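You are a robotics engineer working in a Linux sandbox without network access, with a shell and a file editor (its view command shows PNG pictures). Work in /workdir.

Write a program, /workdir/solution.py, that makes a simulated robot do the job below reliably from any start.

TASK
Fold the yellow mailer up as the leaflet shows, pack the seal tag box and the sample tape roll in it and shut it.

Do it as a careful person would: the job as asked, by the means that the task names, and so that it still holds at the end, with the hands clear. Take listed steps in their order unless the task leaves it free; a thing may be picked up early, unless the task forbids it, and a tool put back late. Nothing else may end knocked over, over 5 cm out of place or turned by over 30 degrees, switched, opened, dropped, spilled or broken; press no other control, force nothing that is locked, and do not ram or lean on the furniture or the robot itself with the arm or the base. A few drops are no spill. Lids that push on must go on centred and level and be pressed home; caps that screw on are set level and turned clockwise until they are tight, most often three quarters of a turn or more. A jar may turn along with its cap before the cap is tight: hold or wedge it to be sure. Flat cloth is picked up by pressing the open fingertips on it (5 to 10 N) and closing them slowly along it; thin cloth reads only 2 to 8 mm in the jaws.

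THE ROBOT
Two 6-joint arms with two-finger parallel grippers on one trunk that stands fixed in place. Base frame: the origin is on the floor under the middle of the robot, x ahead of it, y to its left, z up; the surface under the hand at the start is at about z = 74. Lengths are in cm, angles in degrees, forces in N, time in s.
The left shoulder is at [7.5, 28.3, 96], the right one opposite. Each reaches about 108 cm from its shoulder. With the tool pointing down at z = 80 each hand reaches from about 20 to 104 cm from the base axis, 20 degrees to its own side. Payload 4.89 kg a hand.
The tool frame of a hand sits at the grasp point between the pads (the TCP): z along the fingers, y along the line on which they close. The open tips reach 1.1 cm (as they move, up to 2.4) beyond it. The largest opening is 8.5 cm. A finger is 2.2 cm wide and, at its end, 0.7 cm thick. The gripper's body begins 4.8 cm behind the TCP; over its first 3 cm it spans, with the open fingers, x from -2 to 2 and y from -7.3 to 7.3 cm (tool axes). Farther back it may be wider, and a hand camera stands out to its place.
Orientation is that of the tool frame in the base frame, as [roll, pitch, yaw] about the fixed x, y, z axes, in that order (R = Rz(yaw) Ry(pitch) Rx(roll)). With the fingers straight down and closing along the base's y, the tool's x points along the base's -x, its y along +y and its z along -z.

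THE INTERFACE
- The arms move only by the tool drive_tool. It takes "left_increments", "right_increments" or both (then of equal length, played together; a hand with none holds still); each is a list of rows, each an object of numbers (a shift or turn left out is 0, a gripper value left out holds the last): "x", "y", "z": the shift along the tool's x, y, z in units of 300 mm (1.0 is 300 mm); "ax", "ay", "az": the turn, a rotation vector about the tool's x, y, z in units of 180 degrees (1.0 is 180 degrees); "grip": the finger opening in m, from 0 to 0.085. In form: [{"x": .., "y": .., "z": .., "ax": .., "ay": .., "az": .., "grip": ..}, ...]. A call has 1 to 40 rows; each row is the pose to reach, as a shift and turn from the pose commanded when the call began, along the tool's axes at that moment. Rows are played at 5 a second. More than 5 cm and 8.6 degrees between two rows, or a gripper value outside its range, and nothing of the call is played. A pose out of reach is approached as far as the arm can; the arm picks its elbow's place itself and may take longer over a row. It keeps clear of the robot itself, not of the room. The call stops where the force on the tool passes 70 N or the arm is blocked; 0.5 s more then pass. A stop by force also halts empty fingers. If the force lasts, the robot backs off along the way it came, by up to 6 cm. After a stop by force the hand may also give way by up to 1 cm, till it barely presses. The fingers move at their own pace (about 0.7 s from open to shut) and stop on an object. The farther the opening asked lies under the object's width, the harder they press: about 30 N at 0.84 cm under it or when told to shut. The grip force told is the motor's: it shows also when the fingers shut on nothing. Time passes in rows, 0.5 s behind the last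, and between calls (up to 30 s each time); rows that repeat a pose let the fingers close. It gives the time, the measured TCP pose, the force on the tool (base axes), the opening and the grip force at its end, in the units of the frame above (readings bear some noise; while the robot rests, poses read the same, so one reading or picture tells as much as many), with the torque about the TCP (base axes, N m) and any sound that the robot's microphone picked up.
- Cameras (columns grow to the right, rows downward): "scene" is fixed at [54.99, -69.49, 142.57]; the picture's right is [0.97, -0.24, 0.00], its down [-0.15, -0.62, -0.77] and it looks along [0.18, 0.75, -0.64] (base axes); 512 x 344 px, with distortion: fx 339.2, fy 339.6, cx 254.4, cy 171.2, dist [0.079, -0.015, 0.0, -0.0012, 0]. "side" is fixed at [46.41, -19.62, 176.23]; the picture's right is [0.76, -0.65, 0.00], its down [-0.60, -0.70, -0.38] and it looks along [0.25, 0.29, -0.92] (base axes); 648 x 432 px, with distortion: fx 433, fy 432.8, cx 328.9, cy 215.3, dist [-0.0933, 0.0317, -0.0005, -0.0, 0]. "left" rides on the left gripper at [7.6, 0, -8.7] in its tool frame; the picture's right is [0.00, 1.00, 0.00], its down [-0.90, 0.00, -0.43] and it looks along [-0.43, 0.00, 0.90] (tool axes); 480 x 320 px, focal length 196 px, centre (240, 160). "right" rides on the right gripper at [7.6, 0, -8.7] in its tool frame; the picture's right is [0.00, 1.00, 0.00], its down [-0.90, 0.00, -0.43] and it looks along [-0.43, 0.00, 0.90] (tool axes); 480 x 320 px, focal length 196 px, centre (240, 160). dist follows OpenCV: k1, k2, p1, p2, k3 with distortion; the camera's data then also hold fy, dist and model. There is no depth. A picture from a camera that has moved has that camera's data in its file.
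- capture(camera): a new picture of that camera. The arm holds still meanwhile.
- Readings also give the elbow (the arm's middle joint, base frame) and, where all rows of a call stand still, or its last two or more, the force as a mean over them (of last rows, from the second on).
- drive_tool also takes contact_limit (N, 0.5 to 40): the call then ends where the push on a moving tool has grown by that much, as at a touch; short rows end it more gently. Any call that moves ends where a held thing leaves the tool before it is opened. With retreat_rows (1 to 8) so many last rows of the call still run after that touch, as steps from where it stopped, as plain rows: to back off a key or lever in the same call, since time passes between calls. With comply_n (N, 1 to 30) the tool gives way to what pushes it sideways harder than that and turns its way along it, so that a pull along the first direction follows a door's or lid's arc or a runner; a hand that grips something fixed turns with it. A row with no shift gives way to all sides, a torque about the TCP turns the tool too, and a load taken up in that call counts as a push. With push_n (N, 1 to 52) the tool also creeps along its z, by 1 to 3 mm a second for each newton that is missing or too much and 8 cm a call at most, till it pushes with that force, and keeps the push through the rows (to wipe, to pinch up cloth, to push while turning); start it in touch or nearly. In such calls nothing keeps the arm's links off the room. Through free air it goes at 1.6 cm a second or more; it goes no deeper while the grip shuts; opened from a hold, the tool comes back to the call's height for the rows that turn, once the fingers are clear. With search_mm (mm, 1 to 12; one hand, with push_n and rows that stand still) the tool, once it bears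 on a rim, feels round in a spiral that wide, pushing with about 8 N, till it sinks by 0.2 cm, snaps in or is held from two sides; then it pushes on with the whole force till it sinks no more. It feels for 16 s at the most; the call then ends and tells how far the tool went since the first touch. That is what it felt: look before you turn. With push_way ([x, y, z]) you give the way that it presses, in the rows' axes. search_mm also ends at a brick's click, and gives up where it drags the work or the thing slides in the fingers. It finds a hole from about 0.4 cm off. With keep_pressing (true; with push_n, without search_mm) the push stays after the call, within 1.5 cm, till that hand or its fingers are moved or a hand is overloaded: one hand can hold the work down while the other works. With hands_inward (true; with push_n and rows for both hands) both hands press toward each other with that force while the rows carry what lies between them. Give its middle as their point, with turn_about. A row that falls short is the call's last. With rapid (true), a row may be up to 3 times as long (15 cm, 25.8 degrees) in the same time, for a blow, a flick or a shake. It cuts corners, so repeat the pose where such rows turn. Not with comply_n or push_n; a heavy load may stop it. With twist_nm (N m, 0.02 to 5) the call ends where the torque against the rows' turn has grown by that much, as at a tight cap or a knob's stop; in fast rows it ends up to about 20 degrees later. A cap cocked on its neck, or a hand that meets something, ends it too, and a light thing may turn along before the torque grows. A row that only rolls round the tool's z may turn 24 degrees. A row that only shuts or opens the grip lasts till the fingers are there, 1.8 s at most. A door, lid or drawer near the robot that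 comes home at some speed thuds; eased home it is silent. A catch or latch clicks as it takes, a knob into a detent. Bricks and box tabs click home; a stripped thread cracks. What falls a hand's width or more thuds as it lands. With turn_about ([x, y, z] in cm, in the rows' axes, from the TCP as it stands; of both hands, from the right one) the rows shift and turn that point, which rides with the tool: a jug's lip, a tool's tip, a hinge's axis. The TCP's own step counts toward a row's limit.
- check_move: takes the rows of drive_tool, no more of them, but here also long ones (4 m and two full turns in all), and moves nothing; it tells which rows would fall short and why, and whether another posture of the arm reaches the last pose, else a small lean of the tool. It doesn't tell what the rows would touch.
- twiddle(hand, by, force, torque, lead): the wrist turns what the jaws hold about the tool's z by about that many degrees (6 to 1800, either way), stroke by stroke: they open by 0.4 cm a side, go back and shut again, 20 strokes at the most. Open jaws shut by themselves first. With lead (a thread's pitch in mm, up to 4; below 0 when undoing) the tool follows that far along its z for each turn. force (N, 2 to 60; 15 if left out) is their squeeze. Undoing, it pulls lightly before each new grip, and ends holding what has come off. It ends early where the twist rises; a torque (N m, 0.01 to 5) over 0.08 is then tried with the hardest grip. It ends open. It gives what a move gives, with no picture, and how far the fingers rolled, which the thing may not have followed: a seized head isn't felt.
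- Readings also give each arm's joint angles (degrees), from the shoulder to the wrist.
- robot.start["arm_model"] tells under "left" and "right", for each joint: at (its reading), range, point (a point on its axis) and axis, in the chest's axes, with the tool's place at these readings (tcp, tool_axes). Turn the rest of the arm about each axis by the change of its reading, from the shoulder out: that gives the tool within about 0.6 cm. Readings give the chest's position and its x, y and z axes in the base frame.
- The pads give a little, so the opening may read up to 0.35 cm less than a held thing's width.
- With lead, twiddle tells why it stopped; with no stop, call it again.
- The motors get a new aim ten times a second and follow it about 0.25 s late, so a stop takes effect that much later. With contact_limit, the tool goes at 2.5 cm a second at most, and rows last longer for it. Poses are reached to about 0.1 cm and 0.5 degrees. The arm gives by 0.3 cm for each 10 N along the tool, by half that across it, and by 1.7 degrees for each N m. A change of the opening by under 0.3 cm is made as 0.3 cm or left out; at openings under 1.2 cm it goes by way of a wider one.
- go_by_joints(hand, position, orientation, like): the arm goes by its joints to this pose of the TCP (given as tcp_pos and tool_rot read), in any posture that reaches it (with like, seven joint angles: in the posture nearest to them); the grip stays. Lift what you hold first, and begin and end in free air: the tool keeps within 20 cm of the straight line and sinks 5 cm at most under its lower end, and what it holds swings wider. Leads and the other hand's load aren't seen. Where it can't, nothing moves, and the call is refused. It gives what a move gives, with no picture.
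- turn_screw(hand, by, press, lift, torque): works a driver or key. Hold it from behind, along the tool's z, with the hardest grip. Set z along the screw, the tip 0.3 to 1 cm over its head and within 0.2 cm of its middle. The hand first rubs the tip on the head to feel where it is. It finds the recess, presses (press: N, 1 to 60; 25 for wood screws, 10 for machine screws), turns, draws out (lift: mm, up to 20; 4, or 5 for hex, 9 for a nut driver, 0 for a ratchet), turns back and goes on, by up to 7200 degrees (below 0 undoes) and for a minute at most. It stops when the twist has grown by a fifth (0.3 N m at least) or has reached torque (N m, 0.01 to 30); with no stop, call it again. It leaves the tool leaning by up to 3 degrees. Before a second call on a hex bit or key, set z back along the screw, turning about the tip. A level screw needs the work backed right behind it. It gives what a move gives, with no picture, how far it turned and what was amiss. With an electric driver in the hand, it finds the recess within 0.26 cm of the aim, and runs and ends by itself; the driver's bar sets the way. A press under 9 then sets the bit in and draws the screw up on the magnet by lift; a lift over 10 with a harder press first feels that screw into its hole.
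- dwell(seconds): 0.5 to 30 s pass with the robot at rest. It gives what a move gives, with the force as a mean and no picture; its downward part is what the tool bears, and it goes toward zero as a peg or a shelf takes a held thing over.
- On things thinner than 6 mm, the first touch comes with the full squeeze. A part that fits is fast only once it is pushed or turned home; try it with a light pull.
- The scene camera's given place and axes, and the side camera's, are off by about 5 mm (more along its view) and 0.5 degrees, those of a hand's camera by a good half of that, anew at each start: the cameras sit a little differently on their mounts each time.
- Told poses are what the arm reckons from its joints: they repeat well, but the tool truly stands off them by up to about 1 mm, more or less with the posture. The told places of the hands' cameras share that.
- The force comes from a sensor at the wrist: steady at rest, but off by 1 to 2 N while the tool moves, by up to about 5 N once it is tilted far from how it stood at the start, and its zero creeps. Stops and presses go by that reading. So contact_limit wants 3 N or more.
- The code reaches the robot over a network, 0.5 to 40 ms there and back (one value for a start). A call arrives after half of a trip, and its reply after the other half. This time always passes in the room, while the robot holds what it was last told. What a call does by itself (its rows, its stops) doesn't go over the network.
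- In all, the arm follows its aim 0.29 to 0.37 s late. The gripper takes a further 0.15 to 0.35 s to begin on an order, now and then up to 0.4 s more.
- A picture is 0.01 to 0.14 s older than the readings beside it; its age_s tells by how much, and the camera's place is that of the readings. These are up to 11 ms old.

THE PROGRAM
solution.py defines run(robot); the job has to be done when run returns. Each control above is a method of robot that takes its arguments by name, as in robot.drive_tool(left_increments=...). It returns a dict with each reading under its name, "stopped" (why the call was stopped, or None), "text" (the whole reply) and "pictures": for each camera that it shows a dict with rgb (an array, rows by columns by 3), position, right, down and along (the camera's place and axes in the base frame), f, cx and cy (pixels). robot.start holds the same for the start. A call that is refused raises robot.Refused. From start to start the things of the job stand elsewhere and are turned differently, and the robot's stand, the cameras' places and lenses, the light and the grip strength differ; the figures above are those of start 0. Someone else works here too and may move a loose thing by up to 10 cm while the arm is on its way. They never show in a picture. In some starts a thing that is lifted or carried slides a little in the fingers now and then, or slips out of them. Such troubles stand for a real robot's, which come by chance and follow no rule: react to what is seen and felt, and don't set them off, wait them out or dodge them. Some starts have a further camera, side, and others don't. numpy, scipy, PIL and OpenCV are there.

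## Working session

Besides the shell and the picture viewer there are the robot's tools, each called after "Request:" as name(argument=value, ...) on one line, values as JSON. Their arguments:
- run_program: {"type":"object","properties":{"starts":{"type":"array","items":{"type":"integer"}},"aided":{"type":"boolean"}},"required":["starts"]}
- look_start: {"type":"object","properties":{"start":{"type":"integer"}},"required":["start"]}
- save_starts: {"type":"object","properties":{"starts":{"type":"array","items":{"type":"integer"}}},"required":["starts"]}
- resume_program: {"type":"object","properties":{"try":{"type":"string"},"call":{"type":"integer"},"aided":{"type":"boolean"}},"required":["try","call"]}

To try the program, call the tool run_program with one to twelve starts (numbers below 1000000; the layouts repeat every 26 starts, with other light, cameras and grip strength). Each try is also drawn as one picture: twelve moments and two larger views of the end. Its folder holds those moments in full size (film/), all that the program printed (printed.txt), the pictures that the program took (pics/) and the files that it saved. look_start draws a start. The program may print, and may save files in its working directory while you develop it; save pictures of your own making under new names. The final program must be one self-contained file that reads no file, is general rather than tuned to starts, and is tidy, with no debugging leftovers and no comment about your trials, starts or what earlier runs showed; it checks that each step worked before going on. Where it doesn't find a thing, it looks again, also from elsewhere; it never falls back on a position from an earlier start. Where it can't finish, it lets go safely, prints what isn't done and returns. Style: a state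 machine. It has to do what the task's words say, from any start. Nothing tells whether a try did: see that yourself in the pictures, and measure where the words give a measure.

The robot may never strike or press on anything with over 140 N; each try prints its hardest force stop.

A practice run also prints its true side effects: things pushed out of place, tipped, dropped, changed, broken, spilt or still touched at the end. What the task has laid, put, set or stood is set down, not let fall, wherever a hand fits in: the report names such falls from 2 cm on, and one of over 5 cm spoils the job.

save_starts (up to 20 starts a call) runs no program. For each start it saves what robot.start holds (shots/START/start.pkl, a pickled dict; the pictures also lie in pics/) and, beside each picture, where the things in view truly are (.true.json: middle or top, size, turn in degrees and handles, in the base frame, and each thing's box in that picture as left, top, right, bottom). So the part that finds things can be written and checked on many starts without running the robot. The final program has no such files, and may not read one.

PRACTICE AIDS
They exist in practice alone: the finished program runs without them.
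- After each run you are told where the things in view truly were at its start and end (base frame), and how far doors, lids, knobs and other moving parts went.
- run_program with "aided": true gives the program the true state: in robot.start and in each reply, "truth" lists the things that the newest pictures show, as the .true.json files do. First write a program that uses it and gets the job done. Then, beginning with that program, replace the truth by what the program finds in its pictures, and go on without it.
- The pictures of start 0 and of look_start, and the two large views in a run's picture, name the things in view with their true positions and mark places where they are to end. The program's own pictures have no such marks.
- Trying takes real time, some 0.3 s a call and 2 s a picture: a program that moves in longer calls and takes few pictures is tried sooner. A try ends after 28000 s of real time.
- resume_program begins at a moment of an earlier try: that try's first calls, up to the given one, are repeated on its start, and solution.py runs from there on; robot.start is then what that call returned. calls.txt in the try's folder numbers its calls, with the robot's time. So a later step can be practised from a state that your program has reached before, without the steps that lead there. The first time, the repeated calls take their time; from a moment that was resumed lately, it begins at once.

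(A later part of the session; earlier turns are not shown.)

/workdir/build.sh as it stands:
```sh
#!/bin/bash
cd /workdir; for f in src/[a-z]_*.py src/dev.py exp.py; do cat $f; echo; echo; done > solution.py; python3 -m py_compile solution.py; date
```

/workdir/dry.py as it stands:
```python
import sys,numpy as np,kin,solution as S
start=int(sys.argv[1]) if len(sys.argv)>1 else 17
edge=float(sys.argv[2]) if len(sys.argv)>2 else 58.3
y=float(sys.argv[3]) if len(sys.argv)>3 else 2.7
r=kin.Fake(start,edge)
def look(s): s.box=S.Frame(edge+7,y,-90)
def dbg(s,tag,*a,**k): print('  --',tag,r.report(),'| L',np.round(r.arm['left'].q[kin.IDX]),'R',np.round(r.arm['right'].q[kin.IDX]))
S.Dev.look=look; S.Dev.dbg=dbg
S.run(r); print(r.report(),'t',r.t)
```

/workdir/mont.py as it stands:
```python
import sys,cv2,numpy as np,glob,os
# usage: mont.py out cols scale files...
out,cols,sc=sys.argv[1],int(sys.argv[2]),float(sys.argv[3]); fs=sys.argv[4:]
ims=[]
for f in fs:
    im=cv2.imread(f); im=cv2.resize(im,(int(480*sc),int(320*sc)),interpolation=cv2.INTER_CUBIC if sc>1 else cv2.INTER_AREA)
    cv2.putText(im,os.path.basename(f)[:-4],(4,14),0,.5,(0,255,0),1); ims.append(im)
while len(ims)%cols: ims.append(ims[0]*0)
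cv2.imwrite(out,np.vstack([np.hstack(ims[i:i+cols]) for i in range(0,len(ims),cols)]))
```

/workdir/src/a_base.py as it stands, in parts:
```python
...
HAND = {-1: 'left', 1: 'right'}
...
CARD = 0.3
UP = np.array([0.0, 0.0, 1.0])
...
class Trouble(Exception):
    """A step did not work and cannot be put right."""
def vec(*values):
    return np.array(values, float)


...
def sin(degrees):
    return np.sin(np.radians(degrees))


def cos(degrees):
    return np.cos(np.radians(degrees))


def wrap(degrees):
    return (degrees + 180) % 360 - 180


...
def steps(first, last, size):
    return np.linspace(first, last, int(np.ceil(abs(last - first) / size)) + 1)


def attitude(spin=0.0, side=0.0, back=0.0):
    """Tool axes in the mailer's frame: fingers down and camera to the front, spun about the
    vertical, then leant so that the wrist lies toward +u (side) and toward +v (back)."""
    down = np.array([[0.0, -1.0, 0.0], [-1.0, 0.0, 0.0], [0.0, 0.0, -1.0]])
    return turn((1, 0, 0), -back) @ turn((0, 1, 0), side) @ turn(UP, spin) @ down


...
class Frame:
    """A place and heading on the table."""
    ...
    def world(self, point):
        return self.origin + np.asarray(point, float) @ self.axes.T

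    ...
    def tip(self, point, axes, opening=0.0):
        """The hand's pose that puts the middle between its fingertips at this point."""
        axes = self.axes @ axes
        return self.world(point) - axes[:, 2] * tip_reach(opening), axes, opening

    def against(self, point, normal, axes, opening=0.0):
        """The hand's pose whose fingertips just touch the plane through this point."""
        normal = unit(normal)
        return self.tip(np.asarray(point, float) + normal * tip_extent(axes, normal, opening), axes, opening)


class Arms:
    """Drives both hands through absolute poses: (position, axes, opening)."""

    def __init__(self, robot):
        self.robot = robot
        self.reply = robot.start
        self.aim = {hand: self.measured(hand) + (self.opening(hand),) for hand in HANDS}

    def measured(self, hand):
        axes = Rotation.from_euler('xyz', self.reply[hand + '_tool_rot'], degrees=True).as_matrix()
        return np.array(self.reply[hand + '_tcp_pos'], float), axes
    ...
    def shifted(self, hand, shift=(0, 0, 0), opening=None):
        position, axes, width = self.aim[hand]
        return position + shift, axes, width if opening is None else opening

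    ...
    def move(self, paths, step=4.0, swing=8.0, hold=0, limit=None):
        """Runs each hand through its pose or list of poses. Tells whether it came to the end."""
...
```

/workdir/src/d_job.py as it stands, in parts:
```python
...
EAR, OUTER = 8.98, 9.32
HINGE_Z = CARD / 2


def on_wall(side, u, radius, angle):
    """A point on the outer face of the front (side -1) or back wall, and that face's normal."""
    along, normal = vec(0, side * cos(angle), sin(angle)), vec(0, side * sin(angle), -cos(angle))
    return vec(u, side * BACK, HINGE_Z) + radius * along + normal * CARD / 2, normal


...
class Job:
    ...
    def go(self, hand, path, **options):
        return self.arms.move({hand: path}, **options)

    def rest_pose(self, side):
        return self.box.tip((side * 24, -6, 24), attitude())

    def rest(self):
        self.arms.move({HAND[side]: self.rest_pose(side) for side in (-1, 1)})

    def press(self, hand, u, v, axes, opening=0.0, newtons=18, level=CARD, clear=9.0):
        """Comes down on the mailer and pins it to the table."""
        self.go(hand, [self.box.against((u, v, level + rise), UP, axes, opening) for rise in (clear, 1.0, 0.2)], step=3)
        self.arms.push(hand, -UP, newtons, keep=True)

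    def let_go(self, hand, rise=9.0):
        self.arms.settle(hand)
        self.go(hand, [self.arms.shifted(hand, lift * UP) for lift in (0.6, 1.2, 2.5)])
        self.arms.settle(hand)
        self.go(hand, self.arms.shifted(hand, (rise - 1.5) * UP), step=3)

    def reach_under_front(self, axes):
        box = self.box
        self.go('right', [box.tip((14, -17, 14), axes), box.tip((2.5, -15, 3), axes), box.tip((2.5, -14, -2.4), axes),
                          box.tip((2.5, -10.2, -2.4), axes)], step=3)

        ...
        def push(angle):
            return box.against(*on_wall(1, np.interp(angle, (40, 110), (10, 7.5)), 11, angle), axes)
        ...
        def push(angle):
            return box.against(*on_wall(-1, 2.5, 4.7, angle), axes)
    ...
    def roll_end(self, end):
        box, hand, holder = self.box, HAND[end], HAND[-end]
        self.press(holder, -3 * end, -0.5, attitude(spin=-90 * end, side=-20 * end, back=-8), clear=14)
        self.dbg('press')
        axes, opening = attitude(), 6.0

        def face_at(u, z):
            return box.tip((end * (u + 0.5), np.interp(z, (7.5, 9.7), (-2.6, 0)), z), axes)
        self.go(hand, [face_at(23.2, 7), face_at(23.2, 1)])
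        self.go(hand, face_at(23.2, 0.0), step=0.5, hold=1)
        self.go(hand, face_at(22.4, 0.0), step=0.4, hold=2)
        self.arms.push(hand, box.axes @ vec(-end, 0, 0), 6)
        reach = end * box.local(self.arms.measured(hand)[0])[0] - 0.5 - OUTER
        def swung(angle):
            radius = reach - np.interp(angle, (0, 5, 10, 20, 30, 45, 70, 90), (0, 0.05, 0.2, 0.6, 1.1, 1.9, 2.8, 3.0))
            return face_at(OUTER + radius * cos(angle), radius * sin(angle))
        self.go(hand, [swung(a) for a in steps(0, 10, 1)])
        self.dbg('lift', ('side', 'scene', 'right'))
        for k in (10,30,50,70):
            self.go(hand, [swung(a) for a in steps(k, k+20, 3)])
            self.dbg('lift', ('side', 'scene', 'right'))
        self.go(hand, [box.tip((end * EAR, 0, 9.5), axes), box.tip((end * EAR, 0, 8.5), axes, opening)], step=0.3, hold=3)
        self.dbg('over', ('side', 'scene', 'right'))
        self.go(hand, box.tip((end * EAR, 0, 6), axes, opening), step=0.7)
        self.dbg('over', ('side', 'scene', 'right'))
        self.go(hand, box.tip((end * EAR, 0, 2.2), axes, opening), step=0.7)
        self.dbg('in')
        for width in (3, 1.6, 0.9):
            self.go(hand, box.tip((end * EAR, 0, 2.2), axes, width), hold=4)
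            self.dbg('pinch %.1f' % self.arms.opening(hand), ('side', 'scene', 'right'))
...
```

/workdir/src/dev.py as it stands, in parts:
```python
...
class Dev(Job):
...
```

```bash
cd /workdir
python3 - <<'EOF'
s=open('/workdir/src/a_base.py').read()
s=s.replace('''

class Arms:''','''
    def under(self, edge, normal, axes, overlap):
        """The shut hand's pose that bears a panel's edge, or its face once the fingers point at it."""
        wrist = -axes[:, 2]
        return self.against(edge - overlap * wrist + max(0, overlap * wrist @ normal) * normal, normal, axes)


class Arms:''')
open('/workdir/src/a_base.py','w').write(s)
s=open('/workdir/src/d_job.py').read()
old=s[s.index("        axes, opening = attitude(), 6.0"):s.index("        self.go(hand, [box.tip((end * EAR, 0, 9.5), axes)")]
new='''        axes = attitude(spin=90 * end, back=-55)
        self.go(hand, [box.tip((end * 20, v, z), axes) for v, z in ((-11, 12), (-9, 2), (-8, -2.6), (-3.9, -2.4))], step=3)

        def raised(angle):
            def by(*values):
                return np.interp(angle, (0, 35, 60, 75, 90), values)
            axes = attitude(spin=end * by(90, 90, 70, 35, 0), side=end * by(0, 0, 30, 25, 8), back=by(-55, -55, -45, -25, 0))
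            along, normal = vec(end * cos(angle), 0, sin(angle)), vec(end * sin(angle), 0, -cos(angle))
            edge = vec(end * OUTER, by(-4.8, -4.8, -4.8, -3, 0), HINGE_Z) + by(10.7, 10.7, 10.7, 11, 11.3) * along + normal * CARD / 2
            return box.under(edge, normal, axes, 1.8)
        self.dbg('under', ('side', 'scene', 'right'))
        for a, b in ((0, 20), (20, 45), (45, 70), (70, 90)):
            self.go(hand, [raised(x) for x in steps(a, b, 5)], step=1, swing=6)
            self.dbg('lift', ('side', 'scene', 'right'))
        axes, opening = attitude(), 6.0
'''
s=s.replace(old,new)
open('/workdir/src/d_job.py','w').write(s)
EOF
cat > exp.py <<'EOF'
def run(robot):
    j=Dev(robot); j.look(); a=j.arms; box=j.box
    j.press('left', -3, -0.5, attitude(spin=-90, side=-20, back=-8), clear=14)
    ax=attitude()
    def w(t): return box.against(on_wall(-1,0,6,t)[0]*[0,1,0]+[4,0,3.5],vec(0,-1,0),ax)
    j.go('right',[box.tip((6,-10,12),ax),w(60)]); j.go('right',w(93),step=.4,hold=3); j.dbg('pushed'); j.go('right',w(65),step=.3); j.dbg('free')
    j.go('right',box.tip((12,-10,14),ax)); j.let_go('left',14)
    j.press('left',0,0,attitude(),4,newtons=9,clear=14)
    p=a.shifted('left',vec(60.8-box.x-.3,0,0)); a.push('left',-UP,9,[p],step=.4); j.dbg('dragged'); j.let_go('left',14); j.rest(); j.look()
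    j.roll_end(1); j.rest(); j.look()
EOF
./build.sh; python3 dry.py 17 53.8 | cut -c1-120
```

```text
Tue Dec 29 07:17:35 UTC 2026
  -- pushed hands=-0.0 | L [ 15.  36. 111. 160.  73. -75.] R [ 28.  34. 100. 134.  90.  28.]
  -- free hands=0.1 | L [ 15.  36. 111. 160.  73. -75.] R [ 29.  32. 104. 136.  90.  29.]
  -- dragged hands=1.7 | L [ 24.  41.  93. 134.  90.  24.] R [ 22.  16. 109. 125.  90.  22.]
  -- press hands=1.5 | L [ 15.  36. 111. 160.  73. -75.] R [  8.   6. 104. 110.  90.   8.]
  -- under Rj3=18.3 Rtable=0.4 | L [ 15.  36. 111. 160.  73. -75.] R [ 20.  60. 130. 244. 106. -78.]
  -- lift Rtable=-0.0 | L [ 15.  36. 111. 160.  73. -75.] R [ 20.  52. 132. 238. 106. -78.]
  -- lift  | L [ 15.  36. 111. 160.  73. -75.] R [ 14.  42. 137. 231.  89. -73.]
  -- lift  | L [ 15.  36. 111. 160.  73. -75.] R [  8.  28. 132. 194.  68. -39.]
  -- lift  | L [ 15.  36. 111. 160.  73. -75.] R [ 17.  29.  99. 130.  82.  17.]
  -- over  | L [ 15.  36. 111. 160.  73. -75.] R [ 21.  32.  95. 127.  90.  21.]
  -- over  | L [ 15.  36. 111. 160.  73. -75.] R [ 21.  34.  96. 130.  90.  21.]
  -- in  | L [ 15.  36. 111. 160.  73. -75.] R [ 21.  38.  97. 134.  90.  21.]
  -- pinch 3.0  | L [ 15.  36. 111. 160.  73. -75.] R [ 21.  37.  97. 134.  90.  21.]
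  -- pinch 1.6  | L [ 15.  36. 111. 160.  73. -75.] R [ 21.  37.  97. 134.  90.  21.]
  -- pinch 0.9  | L [ 15.  36. 111. 160.  73. -75.] R [ 21.  37.  97. 134.  90.  21.]
 t 73.0
```

```bash
cd /workdir && sed -i 's/+\[4,0,3.5\]/+[7.5,0,3.5]/; s/box.tip((6,-10,12),ax)/box.tip((9,-10,12),ax)/; s/box.tip((12,-10,14),ax)/box.tip((20,-10,14),ax)/' exp.py && ./build.sh; python3 dry.py 17 53.8 | cut -c1-120 | head -4
```

```text
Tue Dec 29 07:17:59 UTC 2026
  -- pushed  | L [ 15.  36. 111. 160.  73. -75.] R [ 25.  32. 104. 136.  90.  25.]
  -- free  | L [ 15.  36. 111. 160.  73. -75.] R [ 26.  30. 108. 137.  90.  26.]
  -- dragged  | L [ 24.  41.  93. 134.  90.  24.] R [ 14.  11. 116. 126.  90.  14.]
  -- press  | L [ 15.  36. 111. 160.  73. -75.] R [  8.   6. 104. 110.  90.   8.]
```

Request:
resume_program(try="016_start17", call=124, aided=true)

```text
start 17: the program ran to its end; ended at 333 s after 84 calls; force stops 2, the hardest at 72 N; side effects: none; picture: runs/023_start17/film.png
truly, at the start (base frame, cm): yellow mailer middle [73.3, 2.7, 74.1], turned -93.0 degrees; seal tag box middle [83.5, 32.9, 74.8], turned -37.0 degrees; yellow mailer inside top [73.7, 2.7, 74.3], turned -93.0 degrees; sample tape roll middle [74.7, -29.5, 74.9], turned -14.0 degrees; yellow mailer right front ear middle [64.7, -8.2, 74.1], turned to -0.0 degrees (shut 90.0, open 0.0); yellow mailer right inner wall middle [72.4, -16.4, 74.1], turned to -0.0 degrees (shut 90.0, open 0.0); yellow mailer right wall top middle [72.6, -13.1, 74.1], turned to -0.0 degrees (shut 90.0, open 0.0); yellow mailer right outer wall middle [72.7, -9.7, 74.1], turned to -0.0 degrees (shut 90.0, open 0.0); yellow mailer left inner wall middle [74.2, 21.7, 74.1], turned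 to -0.0 degrees (shut 90.0, open 0.0); yellow mailer front wall middle [65.1, 3.1, 74.1], turned to 0.0 degrees (shut 90.0, open 0.0); yellow mailer left front ear middle [65.8, 14.3, 74.1], turned to -0.0 degrees (shut 90.0, open 0.0); yellow mailer left wall top middle [74.0, 18.4, 74.1], turned to -0.0 degrees (shut 90.0, open 0.0); yellow mailer left outer wall middle [73.9, 15.1, 74.1], turned to -0.0 degrees (shut 90.0, open 0.0); yellow mailer right back ear middle [80.8, -8.9, 74.1], turned to 0.0 degrees (shut 90.0, open 0.0); yellow mailer left back ear middle [81.9, 13.5, 74.1], turned to 0.0 degrees (shut 90.0, open 0.0); yellow mailer back wall middle [81.5, 2.3, 74.1], turned to -0.0 degrees (shut 90.0, open 0.0)
truly, at the end (base frame, cm): yellow mailer middle [61.8, 3.4, 74.1], turned -83.0 degrees; seal tag box middle [83.5, 32.9, 74.8], turned -37.0 degrees; yellow mailer inside top [62.2, 3.5, 74.3], turned -83.0 degrees; sample tape roll middle [74.7, -29.5, 74.9], turned -14.0 degrees; yellow mailer right lid wing middle [70.7, -5.3, 85.0], turned to 47.0 degrees (shut 90.0, open 0.0); yellow mailer left lid wing middle [69.8, 14.9, 84.4], turned to 0.1 degrees (shut 90.0, open 0.0); yellow mailer right inner wall middle [64.1, -15.5, 74.2], turned to -0.0 degrees (shut 90.0, open 0.0); yellow mailer right front ear middle [59.3, -6.1, 77.5], turned to 86.3 degrees (shut 90.0, open 0.0); yellow mailer left inner wall middle [59.5, 22.4, 74.2], turned to -0.0 degrees (shut 90.0, open 0.0); yellow mailer left front ear middle [57.1, 12.0, 77.5], turned to 86.3 degrees (shut 90.0, open 0.0); yellow mailer right wall top middle [63.7, -12.3, 74.2], turned to -0.0 degrees (shut 90.0, open 0.0); yellow mailer left wall top middle [59.9, 19.1, 74.2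], turned to -0.0 degrees (shut 90.0, open 0.0); yellow mailer right back ear middle [67.1, -5.2, 77.7], turned to 84.7 degrees (shut 90.0, open 0.0); yellow mailer right outer wall middle [63.3, -8.9, 74.2], turned to 0.0 degrees (shut 90.0, open 0.0); yellow mailer left back ear middle [64.8, 13.0, 77.7], turned to 85.0 degrees (shut 90.0, open 0.0); yellow mailer left outer wall middle [60.3, 15.7, 74.2], turned to 0.0 degrees (shut 90.0, open 0.0)
truly, parts that move: yellow mailer right front ear turns from 90 (shut) to 0 (open) degrees: -0 at the start, -0 to 86.6 on the way, 86.3 at the end; yellow mailer right inner wall turns from 90 (shut) to 0 (open) degrees: -0 at the start, -0 to -0 on the way, -0 at the end; yellow mailer right wall top turns from 90 (shut) to 0 (open) degrees: -0 at the start, -0 to -0 on the way, -0 at the end; yellow mailer right outer wall turns from 90 (shut) to 0 (open) degrees: -0 at the start, -0 to -0 on the way, 0 at the end; yellow mailer left inner wall turns from 90 (shut) to 0 (open) degrees: -0 at the start, -0 to -0 on the way, -0 at the end; yellow mailer front wall turns from 90 (shut) to 0 (open) degrees: 0 at the start, 0 to 78.8 on the way, 77 at the end; yellow mailer left front ear turns from 90 (shut) to 0 (open) degrees: -0 at the start, -0 to 86.4 on the way, 86.3 at the end; yellow mailer left wall top turns from 90 (shut) to 0 (open) degrees: -0 at the start, -0 to -0 on the way, -0 at the end
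LOOK 65.30 3.20 -88.2  lbe=85 lfe=86 rbe=85 rfe=86 rlw=47
  pushed d[-0.32  0.73] 5.3 t0 bw=68 fw=79 lbe=85 lfe=86 rbe=85 rfe=86 L [-2.9  6.1 17.4] R [ 1.8 -6.   1.2] 
  free d[-0.32  0.73] 5.3 t0 bw=68 fw=77 lbe=85 lfe=86 rbe=85 rfe=86 L [-3.3  1.9 18.8] R [-0.6  0.   0.6] 
  dragged d[-0.3  -3.57] 5.2 t0 bw=68 fw=77 lbe=85 lfe=86 rbe=85 rfe=86 rlw=47 L [-1.   1.6  9.7] R [-0.1  0.   0.5] 
LOOK 61.70 3.40 -83.0  lbe=85 lfe=86 rbe=85 rfe=86 rlw=47
  press d[-0.   -0.02] -0.0 t0 bw=68 fw=77 lbe=85 lfe=86 rbe=85 rfe=86 L [-1.7 -3.8 19.2] R [-0.2  0.   0.3] 
   OFF right 2.1 
  under d[-0.   -0.02] -0.0 t0 bw=68 fw=77 lbe=85 lfe=86 rbe=85 rfe=86 L [-1.3 -1.4 16.7] R [ -5.1 -65.6   1.3] 
   STOP stopped in row 3 (right hand): the force on the tool passed its limit at 72 N (the readings are from after the stop); the commanded pose is now the measured one
  lift d[-0.03  0.08] 0.1 t0 bw=68 fw=77 lbe=85 lfe=86 rbe=85 rfe=86 L [-0.9 -0.9  4.7] R [ -6.4 -10.3   4.2] stopped in row 3 (right hand): the force on the tool passed its limit 
   STOP stopped in row 7 (right hand): the force on the tool passed its limit at 72 N (the readings are from after the stop); the commanded pose is now the measured one
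  lift d[-0.03  0.08] 0.1 t0 bw=68 fw=77 lbe=85 lfe=86 rbe=85 rfe=86 L [-1.2 -0.2  2.1] R [-4.6 -5.8 14.1] stopped in row 7 (right hand): the force on the tool passed its limit 
  lift d[-0.01  0.1 ] -0.2 t0 bw=68 fw=77 lbe=85 lfe=86 rbe=85 rfe=86 rlw=47 L [-1.2 -0.7  1.7] R [-4.3 -2.4  1.5] 
  lift d[-0.01  0.1 ] -0.2 t0 bw=68 fw=77 lbe=85 lfe=86 rbe=85 rfe=86 rlw=47 L [-0.3 -0.1  2.1] R [-0.8 -0.3  0.9] 
  over d[-0.01  0.1 ] -0.2 t0 bw=68 fw=77 lbe=85 lfe=86 rbe=85 rfe=86 rlw=47 L [-0.5 -0.   1.6] R [ 0.2 -0.1  1. ] 
  over d[-0.01  0.1 ] -0.2 t0 bw=68 fw=77 lbe=85 lfe=86 rbe=85 rfe=86 rlw=47 L [-0.8 -0.3  1.6] R [-0.2  0.   1. ] 
  in d[-0.01  0.1 ] -0.2 t0 bw=68 fw=77 lbe=85 lfe=86 rbe=85 rfe=86 rlw=47 L [-0.5 -0.5  1.8] R [-0.1  0.   0.9] 
  pinch 3.0 d[-0.01  0.1 ] -0.2 t0 bw=68 fw=77 lbe=85 lfe=86 rbe=85 rfe=86 rlw=47 L [-0.7 -0.4  1.6] R [-0.2 -0.3  0.3] 
  pinch 1.6 d[-0.01  0.1 ] -0.2 t0 bw=68 fw=77 lbe=85 lfe=86 rbe=85 rfe=86 rlw=47 L [-0.8 -0.   1.9] R [-0.3 -0.3  0.2] 
  pinch 0.9 d[-0.01  0.1 ] -0.2 t0 bw=68 fw=77 lbe=85 lfe=86 rbe=85 rfe=87 rlw=47 L [-0.5  0.2  1.9] R [-0.1 -0.4  0.1] 
LOOK 61.80 3.43 -83.2  lbe=85 lfe=86 rbe=85 rfe=86 rlw=47
```

```bash
cd /workdir && python3 - <<'EOF'
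s=open('/workdir/src/d_job.py').read()
s=s.replace('''    def reach_under_front''','''    def slide(self, goal, spots, level=CARD, clear=13.0):
        """Slides the mailer to the goal under two fingertips; spots gives each hand's (u, v)."""
        start = self.box
        axes = {HAND[end]: attitude(side=12 * end, back=-8) for end in (-1, 1)}
        swing = wrap(goal.yaw - start.yaw)
        middle = np.append(np.mean(list(spots.values()), axis=0), 0)

        def poses(share, rise):
            at = Frame(0, 0, start.yaw + share * swing)
            centre = start.world(middle) + share * (goal.world(middle) - start.world(middle))
            places = {hand: centre + at.axes @ (np.append(spot, 0) - middle) for hand, spot in spots.items()}
            return {hand: Frame(*places[hand][:2], SQUARE).against((0, 0, level + rise), UP, axes[hand]) for hand in spots}

        def follow(stages, **options):
            return self.arms.move({hand: [poses(*stage)[hand] for stage in stages] for hand in spots}, **options)
        follow([(0, clear), (0, 1.0)], step=3)
        follow([(0, -0.5)], step=0.5, hold=1)
        self.dbg('gripped')
        follow([(share, -0.5) for share in np.linspace(0, 1, 2 + int(abs(swing) / 5))[1:]], step=0.9, hold=2)
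        self.box = goal
        self.dbg('slid')
        follow([(1, 0.3)], step=0.4)
        follow([(1, clear)], step=3)

    def reach_under_front''')
s=s.replace("HINGE_Z = CARD / 2\n","HINGE_Z = CARD / 2\nSQUARE = -90.0\n")
s=s.replace("""((-11, 12), (-9, 2), (-8, -2.6), (-3.9, -2.4))], step=3)""","""((-11, 12), (-9, 2), (-8, -2.6), (-5, -2.4))], step=3)
        if not self.go(hand, box.tip((end * 20, -3.9, -2.4), axes), limit=8):
            raise Trouble('edge')""")
open('/workdir/src/d_job.py','w').write(s)
EOF
cat > exp.py <<'EOF'
def run(robot):
    j=Dev(robot); j.look(); a=j.arms; box=j.box
    j.press('left', -2, -0.5, attitude(spin=-90, side=-20, back=-8), newtons=30, clear=14)
    ax=attitude(back=-45,spin=90)
    def w(t): return box.against(*on_wall(-1,2,4.7,t),ax)
    j.go('right',[box.tip((12,-14,14),ax),w(45)])
    for t in (84,90,96):
        j.go('right',[w(x) for x in steps(66,t,4)],step=.4,hold=3); j.dbg('pushed %d'%t,('right',)); j.go('right',[w(x) for x in steps(t,66,4)],step=.3); j.dbg('free',('right',))
    j.go('right',[w(45),box.tip((20,-14,14),ax)]); j.let_go('left',14); j.look()
    j.slide(Frame(60.8,2.7,-90),{'left':(-14,0),'right':(14,0)}); j.rest(); j.look()
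    j.roll_end(1); j.rest(); j.look()
EOF
./build.sh; python3 dry.py 17 53.8 | cut -c1-120 | head -10
```

```text
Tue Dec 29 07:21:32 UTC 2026
  -- pushed 84  | L [ 16.  36. 110. 160.  73. -74.] R [ 40.  41. 117. 196. 117. -59.]
  -- free  | L [ 16.  36. 110. 160.  73. -74.] R [ 41.  41. 119. 197. 118. -58.]
  -- pushed 90 hands=2.6 | L [ 16.  36. 110. 160.  73. -74.] R [ 40.  41. 117. 196. 117. -59.]
  -- free hands=2.6 | L [ 16.  36. 110. 160.  73. -74.] R [ 41.  41. 119. 197. 118. -58.]
  -- pushed 96 hands=2.2 | L [ 16.  36. 110. 160.  73. -74.] R [ 39.  41. 116. 195. 117. -60.]
  -- free hands=2.2 | L [ 16.  36. 110. 160.  73. -74.] R [ 41.  41. 119. 197. 118. -58.]
  -- gripped Rj3=16.7 | L [  7.  33. 116. 158.  79.   7.] R [ 13.  35. 112. 157.  80.  13.]
  -- slid  | L [  7.  33. 116. 158.  79.   7.] R [ 13.  35. 112. 157.  80.  13.]
  -- press  | L [ 15.  36. 111. 160.  73. -75.] R [  8.   6. 104. 110.  90.   8.]
  -- under Rj3=18.3 Rtable=0.4 | L [ 15.  36. 111. 160.  73. -75.] R [ 20.  60. 130. 244. 106. -78.]
```

Request:
resume_program(try="016_start17", call=124, aided=true)

```text
start 17: the program ran to its end; ended at 347 s after 97 calls; force stops 0; side effects: none; picture: runs/024_start17/film.png
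truly, at the start (base frame, cm): yellow mailer middle [73.3, 2.7, 74.1], turned -93.0 degrees; seal tag box middle [83.5, 32.9, 74.8], turned -37.0 degrees; yellow mailer inside top [73.7, 2.7, 74.3], turned -93.0 degrees; sample tape roll middle [74.7, -29.5, 74.9], turned -14.0 degrees; yellow mailer right front ear middle [64.7, -8.2, 74.1], turned to -0.0 degrees (shut 90.0, open 0.0); yellow mailer right inner wall middle [72.4, -16.4, 74.1], turned to -0.0 degrees (shut 90.0, open 0.0); yellow mailer right wall top middle [72.6, -13.1, 74.1], turned to -0.0 degrees (shut 90.0, open 0.0); yellow mailer right outer wall middle [72.7, -9.7, 74.1], turned to -0.0 degrees (shut 90.0, open 0.0); yellow mailer left inner wall middle [74.2, 21.7, 74.1], turned to -0.0 degrees (shut 90.0, open 0.0); yellow mailer front wall middle [65.1, 3.1, 74.1], turned to 0.0 degrees (shut 90.0, open 0.0); yellow mailer left front ear middle [65.8, 14.3, 74.1], turned to -0.0 degrees (shut 90.0, open 0.0); yellow mailer left wall top middle [74.0, 18.4, 74.1], turned to -0.0 degrees (shut 90.0, open 0.0); yellow mailer left outer wall middle [73.9, 15.1, 74.1], turned to -0.0 degrees (shut 90.0, open 0.0); yellow mailer right back ear middle [80.8, -8.9, 74.1], turned to 0.0 degrees (shut 90.0, open 0.0); yellow mailer left back ear middle [81.9, 13.5, 74.1], turned to 0.0 degrees (shut 90.0, open 0.0); yellow mailer back wall middle [81.5, 2.3, 74.1], turned to -0.0 degrees (shut 90.0, open 0.0)
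truly, at the end (base frame, cm): yellow mailer middle [61.8, 2.3, 74.1], turned -87.0 degrees; seal tag box middle [83.5, 32.9, 74.8], turned -37.0 degrees; yellow mailer inside top [62.2, 2.4, 74.3], turned -87.0 degrees; sample tape roll middle [74.7, -29.5, 74.9], turned -14.0 degrees; yellow mailer right inner wall middle [62.3, -8.3, 81.1], turned to 65.9 degrees (shut 90.0, open 0.0); yellow mailer right wall top middle [62.4, -10.8, 79.3], turned to 32.4 degrees (shut 90.0, open 0.0); yellow mailer right lid wing middle [70.1, -7.0, 85.0], turned to 47.0 degrees (shut 90.0, open 0.0); yellow mailer left lid wing middle [70.7, 13.2, 84.4], turned to 0.1 degrees (shut 90.0, open 0.0); yellow mailer right front ear middle [58.4, -7.0, 77.6], turned to 86.3 degrees (shut 90.0, open 0.0); yellow mailer left inner wall middle [61.0, 21.4, 74.2], turned to -0.0 degrees (shut 90.0, open 0.0); yellow mailer right outer wall middle [62.3, -8.9, 76.6], turned to 51.5 degrees (shut 90.0, open 0.0); yellow mailer left front ear middle [57.6, 11.3, 77.6], turned to 86.3 degrees (shut 90.0, open 0.0); yellow mailer left wall top middle [61.1, 18.1, 74.2], turned to 0.1 degrees (shut 90.0, open 0.0); yellow mailer right back ear middle [66.4, -6.7, 77.7], turned to 84.8 degrees (shut 90.0, open 0.0); yellow mailer left back ear middle [65.6, 11.7, 77.7], turned to 85.0 degrees (shut 90.0, open 0.0); yellow mailer left outer wall middle [61.3, 14.7, 74.2], turned to 0.1 degrees (shut 90.0, open 0.0)
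truly, parts that move: yellow mailer right front ear turns from 90 (shut) to 0 (open) degrees: -0 at the start, -0 to 116.2 on the way, 86.3 at the end; yellow mailer right inner wall turns from 90 (shut) to 0 (open) degrees: -0 at the start, -0 to 116.7 on the way, 65.9 at the end; yellow mailer right wall top turns from 90 (shut) to 0 (open) degrees: -0 at the start, -0 to 65.9 on the way, 32.4 at the end; yellow mailer right outer wall turns from 90 (shut) to 0 (open) degrees: -0 at the start, -0 to 96.5 on the way, 51.5 at the end; yellow mailer left inner wall turns from 90 (shut) to 0 (open) degrees: -0 at the start, -0 to -0 on the way, -0 at the end; yellow mailer front wall turns from 90 (shut) to 0 (open) degrees: 0 at the start, 0 to 79.4 on the way, 73.7 at the end; yellow mailer left front ear turns from 90 (shut) to 0 (open) degrees: -0 at the start, -0 to 86.4 on the way, 86.3 at the end; yellow mailer left wall top turns from 90 (shut) to 0 (open) degrees: -0 at the start, -0 to 0.1 on the way, 0.1 at the end
 lbe=85 lfe=86 rbe=85 rfe=86 L [-3.1 -2.3 30.7] R [-2.7 -3.7  1.6] 
  pushed 90 d[-0.18  0.57] 2.7 t0 bw=68 fw=79 lbe=85 lfe=86 rbe=85 rfe=86 L [-1.8  6.4 28.9] R [  1.2 -15.9   0.1] 
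  free d[-0.18  0.57] 2.7 t0 bw=68 fw=76 lbe=85 lfe=86 rbe=85 rfe=86 L [-3.9  2.8 28.9] R [-2.5 -3.6  1.6] 
  pushed 96 d[-0.33  0.89] 5.3 t0 bw=68 fw=79 lbe=85 lfe=86 rbe=85 rfe=86 L [-3.5 12.8 29.5] R [  1.7 -18.3   0.2] 
  free d[-0.33  0.87] 5.3 t0 bw=68 fw=76 lbe=85 lfe=86 rbe=85 rfe=86 L [-5.1  6.2 30.1] R [-2.5 -3.4  1.8] 
   OFF left 1.6 
LOOK 65.79 3.41 -82.9  bw=68 fw=76 lbe=85 lfe=86 rbe=85 rfe=86 rlw=47
  gripped d[-0.02 -0.02] 0.0 t0 lbe=85 lfe=86 rbe=85 rfe=86 rlw=47 L [-0.7 -0.6  6.9] R [-1.  -2.6  9.9] 
  slid d[-0.   0.9] 1.8 t0 lbe=85 lfe=86 rbe=85 rfe=86 rlw=47 L [-1.6  2.3  6.5] R [-1.1  2.3  8.8] 
LOOK 61.60 2.70 -88.2  lbe=85 lfe=86 rbe=85 rfe=86 rlw=47
  press d[0.02 0.02] -0.0 t0 bw=68 fw=76 lbe=85 lfe=86 rbe=85 rfe=86 L [-1.3 -4.5 18.4] R [-0.4  0.2  0.6] 
  under d[0.02 0.02] -0.0 t0 bw=68 fw=76 lbe=85 lfe=86 rbe=85 rfe=86 L [-1.6 -3.9 18.1] R [-3.5 -7.1  1. ] 
  lift d[0.01 0.22] 1.3 t0 bw=68 fw=76 lbe=85 lfe=86 rbe=85 rfe=86 riw=4 row=18 rwt=6 L [-0.3 -1.6 17.7] R [-3.3 -5.2 -0.1] 
  lift d[0.01 0.22] 1.3 t0 bw=68 fw=76 lbe=85 lfe=86 rbe=85 rfe=86 riw=5 row=40 rwt=6 L [-0.7 -1.1 17.7] R [-2.8 -4.6  1.3] 
  lift d[0.01 0.22] 1.3 t0 bw=68 fw=76 lbe=85 lfe=86 rbe=85 rfe=86 riw=4 rlw=47 row=67 rwt=5 L [-0.5 -1.3 17.8] R [-3.6 -3.3  1.1] 
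  lift d[0.01 0.22] 1.3 t0 bw=68 fw=76 lbe=85 lfe=86 rbe=89 rfe=89 riw=4 rlw=47 row=89 rwt=5 L [-0.  -1.2 17.7] R [ 0.1 -1.   1. ] 
  over d[0.01 0.22] 1.3 t0 bw=68 fw=74 lbe=85 lfe=86 rbe=107 rfe=116 riw=13 rlw=47 row=96 rwt=37 L [-0.4 -0.8 17.8] R [ 1.2 -0.5  2.8] 
  over d[0.01 0.22] 1.3 t0 bw=68 fw=73 lbe=85 lfe=86 rbe=99 rfe=102 riw=32 rlw=47 row=92 rwt=66 L [-0.2 -1.2 18. ] R [-1.1  0.7  3.7] 
  in d[0.01 0.22] 1.3 t0 bw=68 fw=73 lbe=85 lfe=86 rbe=94 rfe=95 riw=95 rlw=47 row=91 rwt=54 L [-0.5 -1.4 17.9] R [-1.3 -0.6  2.6] 
  pinch 3.1 d[0.19 0.25] 0.9 t0 bw=68 fw=73 lbe=85 lfe=86 rbe=89 rfe=89 riw=108 rlw=47 row=89 rwt=51 L [ 1.6 -0.6 17.3] R [-7.4 -0.4  0.5] 
  pinch 2.1 d[0.41 0.25] 0.8 t0 bw=68 fw=73 lbe=85 lfe=86 rbe=89 rfe=89 riw=113 rlw=47 row=90 rwt=50 L [ 1.6 -1.3 17.6] R [-7.2 -0.8  0.6] 
  pinch 1.9 d[0.41 0.27] 0.6 t0 bw=68 fw=73 lbe=85 lfe=86 rbe=89 rfe=89 riw=117 rlw=47 row=90 rwt=49 L [ 1.9 -1.4 17.2] R [-2.7 -2.9  0.6] 
LOOK 61.80 2.33 -87.6  lbe=85 lfe=86 rbe=85 rfe=86 riw=66 rlw=47 row=52 rwt=32
```

```bash
cd /workdir
python3 - <<'EOF'
s=open('/workdir/src/d_job.py').read()
old=s[s.index("        self.dbg('under', ("):]
new='''        self.go(hand, [raised(x) for x in steps(0, 90, 5)], step=1.3, swing=7)
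        self.dbg('lift')
        axes, opening = attitude(), 6.0
        self.go(hand, [box.tip((end * EAR, 0, 9.8), axes), box.tip((end * EAR, 0, 8.5), axes, opening)], step=0.3, hold=3)
        self.go(hand, box.tip((end * EAR, 0, 3.2), axes, opening), step=0.7)
        self.dbg('in')
        for width in (2.6, 1.6, 0.9):
            self.go(hand, box.tip((end * EAR, 0, 3.2), axes, width), hold=4)
            self.dbg('pinch %.1f' % self.arms.opening(hand), ('side', 'scene', 'right'))
        for z in (2.6, 2.0, 1.2):
            self.go(hand, box.tip((end * EAR, 0, z), axes, 0.9), step=0.3, hold=2)
            self.dbg('down %.1f' % self.arms.opening(hand), ('side', 'scene', 'right'))
        self.go(hand, box.tip((end * EAR, 0, 1.2), axes, 3), hold=4)
        self.go(hand, box.tip((end * EAR, 0, 10), axes, 3))
        self.let_go(holder, 14)
'''
s=s.replace(old,new)
s=s.replace("attitude(spin=-90 * end, side=-20 * end, back=-8), clear=14)","attitude(spin=-90 * end, side=-20 * end), clear=14)").replace("self.press(holder, -3 * end, -0.5, attitude(spin","self.press(holder, -3 * end, 0, attitude(spin")
s=s.replace("follow([(0, -0.5)], step=0.5, hold=1)","follow([(0, -0.8)], step=0.5, hold=1)").replace("(share, -0.5)","(share, -0.8)")
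open('/workdir/src/d_job.py','w').write(s)
EOF
cat > exp.py <<'EOF'
def run(robot):
    j=Dev(robot); j.look(); a=j.arms; box=j.box
    j.press('left', -3, 0, attitude(side=-10, back=-15), newtons=30, clear=14)
    ax=attitude(back=-45,spin=90)
    def w(t): return box.against(*on_wall(-1,4,4.7,t),ax)
    j.go('right',[box.tip((16,-14,14),ax),w(45)])
    j.go('right',[w(x) for x in steps(66,93,4)],step=.4,hold=3); j.dbg('pushed',('right','scene','side')); j.go('right',[w(x) for x in steps(93,74,4)],step=.2); j.dbg('free',('right','scene','side'))
    j.go('right',[w(45),box.tip((20,-14,14),ax)])
    ax=attitude(side=30,back=15)
    def w(t): return box.against(*on_wall(1,5,19,t),ax)
    j.go('right',[box.tip((20,0,26),ax),box.tip((16,17,22),ax),w(58)])
    j.go('right',[w(x) for x in steps(58,96,4)],step=1,hold=3); j.dbg('pushed',('right','scene','side')); j.go('right',[w(x) for x in steps(96,72,3)],step=.6); j.dbg('free',('right','scene','side'))
    j.go('right',[box.tip((12,13,26),ax),j.rest_pose(1)])
    j.let_go('left',14); j.look()
    j.slide(Frame(60.6,2.7,-90),{'left':(-14,0),'right':(14,0)}); j.rest(); j.look()
    j.roll_end(1); j.rest(); j.look()
EOF
./build.sh; python3 dry.py 17 53.8 | cut -c1-120 | head -7
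```

```text
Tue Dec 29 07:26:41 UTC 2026
  -- pushed hands=1.3 | L [ 20.  36. 111. 165.  86.  19.] R [ 38.  41. 119. 198. 116. -61.]
  -- free hands=1.3 | L [ 20.  36. 111. 165.  86.  19.] R [ 39.  41. 121. 199. 116. -60.]
  -- pushed Rj3=16.7 hands=2.8 | L [ 20.  36. 111. 165.  86.  19.] R [ 11.  33.  80. 104.  58.  13.]
  -- free  | L [ 20.  36. 111. 165.  86.  19.] R [10. 43. 64. 98. 58. 11.]
  -- gripped  | L [  7.  33. 116. 159.  79.   7.] R [ 13.  35. 112. 158.  80.  13.]
  -- slid  | L [  7.  33. 116. 159.  79.   7.] R [ 13.  35. 113. 158.  80.  13.]
  -- press  | L [ 14.  37. 105. 147.  71. -75.] R [  8.   6. 105. 110.  90.   8.]
```

Request:
resume_program(try="016_start17", call=124, aided=true)

```text
start 17: the program ran to its end; ended at 355 s after 92 calls; force stops 0; side effects: none; picture: runs/025_start17/film.png
truly, at the start (base frame, cm): yellow mailer middle [73.3, 2.7, 74.1], turned -93.0 degrees; seal tag box middle [83.5, 32.9, 74.8], turned -37.0 degrees; yellow mailer inside top [73.7, 2.7, 74.3], turned -93.0 degrees; sample tape roll middle [74.7, -29.5, 74.9], turned -14.0 degrees; yellow mailer right front ear middle [64.7, -8.2, 74.1], turned to -0.0 degrees (shut 90.0, open 0.0); yellow mailer right inner wall middle [72.4, -16.4, 74.1], turned to -0.0 degrees (shut 90.0, open 0.0); yellow mailer right wall top middle [72.6, -13.1, 74.1], turned to -0.0 degrees (shut 90.0, open 0.0); yellow mailer right outer wall middle [72.7, -9.7, 74.1], turned to -0.0 degrees (shut 90.0, open 0.0); yellow mailer left inner wall middle [74.2, 21.7, 74.1], turned to -0.0 degrees (shut 90.0, open 0.0); yellow mailer front wall middle [65.1, 3.1, 74.1], turned to 0.0 degrees (shut 90.0, open 0.0); yellow mailer left front ear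 middle [65.8, 14.3, 74.1], turned to -0.0 degrees (shut 90.0, open 0.0); yellow mailer left wall top middle [74.0, 18.4, 74.1], turned to -0.0 degrees (shut 90.0, open 0.0); yellow mailer left outer wall middle [73.9, 15.1, 74.1], turned to -0.0 degrees (shut 90.0, open 0.0); yellow mailer right back ear middle [80.8, -8.9, 74.1], turned to 0.0 degrees (shut 90.0, open 0.0); yellow mailer left back ear middle [81.9, 13.5, 74.1], turned to 0.0 degrees (shut 90.0, open 0.0); yellow mailer back wall middle [81.5, 2.3, 74.1], turned to -0.0 degrees (shut 90.0, open 0.0)
truly, at the end (base frame, cm): yellow mailer middle [61.2, 2.6, 74.1], turned -89.0 degrees; seal tag box middle [83.5, 32.9, 74.8], turned -37.0 degrees; yellow mailer inside top [61.6, 2.6, 74.3], turned -89.0 degrees; sample tape roll middle [74.7, -29.5, 74.9], turned -14.0 degrees; yellow mailer right inner wall middle [61.3, -8.2, 81.0], turned to 68.5 degrees (shut 90.0, open 0.0); yellow mailer right wall top middle [61.3, -10.7, 79.2], turned to 31.4 degrees (shut 90.0, open 0.0); yellow mailer right lid wing middle [68.8, -7.1, 85.1], turned to 47.6 degrees (shut 90.0, open 0.0); yellow mailer left lid wing middle [70.1, 13.1, 84.6], turned to 0.1 degrees (shut 90.0, open 0.0); yellow mailer left inner wall middle [61.0, 21.6, 74.2], turned to -0.0 degrees (shut 90.0, open 0.0); yellow mailer right front ear middle [57.9, -6.6, 77.4], turned to 86.3 degrees (shut 90.0, open 0.0); yellow mailer right outer wall middle [61.3, -8.7, 76.5], turned to 50.1 degrees (shut 90.0, open 0.0); yellow mailer left front ear middle [57.7, 11.7, 77.4], turned to 86.3 degrees (shut 90.0, open 0.0); yellow mailer left wall top middle [61.1, 18.4, 74.2], turned to 0.2 degrees (shut 90.0, open 0.0); yellow mailer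 right back ear middle [65.4, -6.6, 77.7], turned to 84.8 degrees (shut 90.0, open 0.0); yellow mailer left back ear middle [65.2, 11.8, 77.7], turned to 85.0 degrees (shut 90.0, open 0.0); yellow mailer left outer wall middle [61.1, 15.0, 74.2], turned to 0.0 degrees (shut 90.0, open 0.0)
truly, parts that move: yellow mailer right front ear turns from 90 (shut) to 0 (open) degrees: -0 at the start, -0 to 104 on the way, 86.3 at the end; yellow mailer right inner wall turns from 90 (shut) to 0 (open) degrees: -0 at the start, -0 to 116.1 on the way, 68.5 at the end; yellow mailer right wall top turns from 90 (shut) to 0 (open) degrees: -0 at the start, -0 to 58 on the way, 31.4 at the end; yellow mailer right outer wall turns from 90 (shut) to 0 (open) degrees: -0 at the start, -0 to 92.4 on the way, 50.1 at the end; yellow mailer left inner wall turns from 90 (shut) to 0 (open) degrees: -0 at the start, -0 to -0 on the way, -0 at the end; yellow mailer front wall turns from 90 (shut) to 0 (open) degrees: 0 at the start, 0 to 91 on the way, 80.6 at the end; yellow mailer left front ear turns from 90 (shut) to 0 (open) degrees: -0 at the start, -0 to 86.4 on the way, 86.3 at the end; yellow mailer left wall top turns from 90 (shut) to 0 (open) degrees: -0 at the start, -0 to 0.3 on the way, 0.2 at the end
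LOOK 65.30 3.20 -88.2  lbe=85 lfe=86 rbe=85 rfe=86 rlw=47
  pushed d[0.   0.02] 0.1 t0 bw=68 fw=91 lbe=85 lfe=86 rbe=85 rfe=86 L [-3.  -5.6 29.5] R [-2.4 -4.4  1.2] 
  free d[0.   0.02] 0.1 t0 bw=68 fw=81 lbe=85 lfe=86 rbe=85 rfe=86 L [-3.3 -5.5 29.6] R [-2.4 -3.8  1.4] 
  pushed d[0.   0.04] 0.3 t0 bw=93 fw=81 lbe=85 lfe=86 lid=4 rbe=85 rfe=86 rlw=47 L [-3.2 -5.4 29.6] R [-3.4  1.4 -0.5] 
  free d[0.01 0.08] 0.1 t0 bw=78 fw=81 lbe=85 lfe=86 lid=1 rbe=85 rfe=86 rlw=47 L [-3.2 -5.4 29.9] R [-3.8  0.5 -0.8] 
LOOK 65.38 3.20 -88.1  bw=78 fw=81 lbe=85 lfe=86 lid=1 rbe=85 rfe=86 rlw=47
  gripped d[-0.    0.02] -0.1 t0 lbe=85 lfe=86 rbe=85 rfe=86 rlw=47 L [-0.6 -2.7 14. ] R [-1.  -3.7 13.5] 
  slid d[-0.07  0.83] 0.3 t0 lbe=85 lfe=86 rbe=85 rfe=86 rlw=47 L [-2.6  6.1 14.7] R [-0.4  4.3 14.4] 
LOOK 61.17 2.77 -89.7  lbe=85 lfe=86 rbe=85 rfe=86 rlw=47
  press d[ 0.01 -0.01] 0.1 t0 bw=74 fw=81 lbe=85 lfe=86 rbe=85 rfe=86 L [-1.5 -3.9 17.9] R [ 0.2 -0.2  0.2] 
  lift d[0.01 0.07] 0.5 t0 bw=72 fw=81 lbe=85 lfe=86 rbe=89 rfe=89 riw=4 rlw=48 row=89 rwt=5 L [-0.8 -2.2 16.7] R [-0.  -0.4  1.1] 
  in d[0.01 0.09] 0.5 t0 bw=71 fw=80 lbe=85 lfe=86 rbe=94 rfe=90 riw=82 rlw=48 row=90 rwt=58 L [-1.4 -2.3 17.6] R [-1.3 -0.9  3. ] 
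  pinch 2.7 d[0.13 0.11] 0.3 t0 bw=71 fw=80 lbe=85 lfe=86 rbe=89 rfe=89 riw=104 rlw=48 row=89 rwt=51 L [ 0.5 -0.9 16.8] R [-6.7  0.   0.9] 
  pinch 2.1 d[0.25 0.09] 0.1 t0 bw=71 fw=80 lbe=85 lfe=86 rbe=89 rfe=89 riw=112 rlw=48 row=89 rwt=48 L [ 2.5 -1.  16.4] R [-7.  -0.8  0.5] 
  pinch 1.9 d[0.25 0.09] 0.1 t0 bw=71 fw=80 lbe=85 lfe=86 rbe=89 rfe=89 riw=115 rlw=48 row=90 rwt=47 L [ 2.2 -1.  16.4] R [-6.3 -0.8  0.4] 
  down 1.8 d[0.25 0.09] 0.1 t0 bw=71 fw=80 lbe=85 lfe=86 rbe=89 rfe=89 riw=115 rlw=48 row=90 rwt=48 L [ 3.7 -0.3 18.2] R [-2.7 -2.9 12.7] 
  down 1.6 d[0.25 0.11] 0.3 t0 bw=70 fw=80 lbe=85 lfe=86 rbe=89 rfe=89 riw=115 rlw=48 row=90 rwt=51 L [ 3.8  0.8 16.8] R [ 0.8 -7.7 25. ] 
  down 1.6 d[0.25 0.11] 0.3 t0 bw=70 fw=81 lbe=85 lfe=86 rbe=89 rfe=89 riw=116 rlw=48 row=90 rwt=54 L [ 3.8  0.3 17.8] R [-0.5 -2.5 23.2] 
LOOK 61.20 2.57 -89.4  lbe=85 lfe=86 rbe=85 rfe=86 riw=68 rlw=48 row=50 rwt=31
```

```bash
cd /workdir && ls runs/025_start17/pics/*.png | tail -26 | xargs -n1 basename | tr '\n' ' '; python3 mont.py tmp/m0.png 2 1.5 $(ls runs/025_start17/pics/*_right.png | tail -7 | sed -n '1p;3p;6p;7p')
```

```text
208_side.png 209_scene.png 212_side.png 213_scene.png 215_side.png 216_scene.png 217_right.png 219_side.png 220_scene.png 221_right.png 223_side.png 224_scene.png 225_right.png 227_side.png 228_scene.png 229_right.png 231_side.png 232_scene.png 233_right.png 235_side.png 236_scene.png 237_right.png 243_side.png 244_scene.png 245_left.png 246_right.png 
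```

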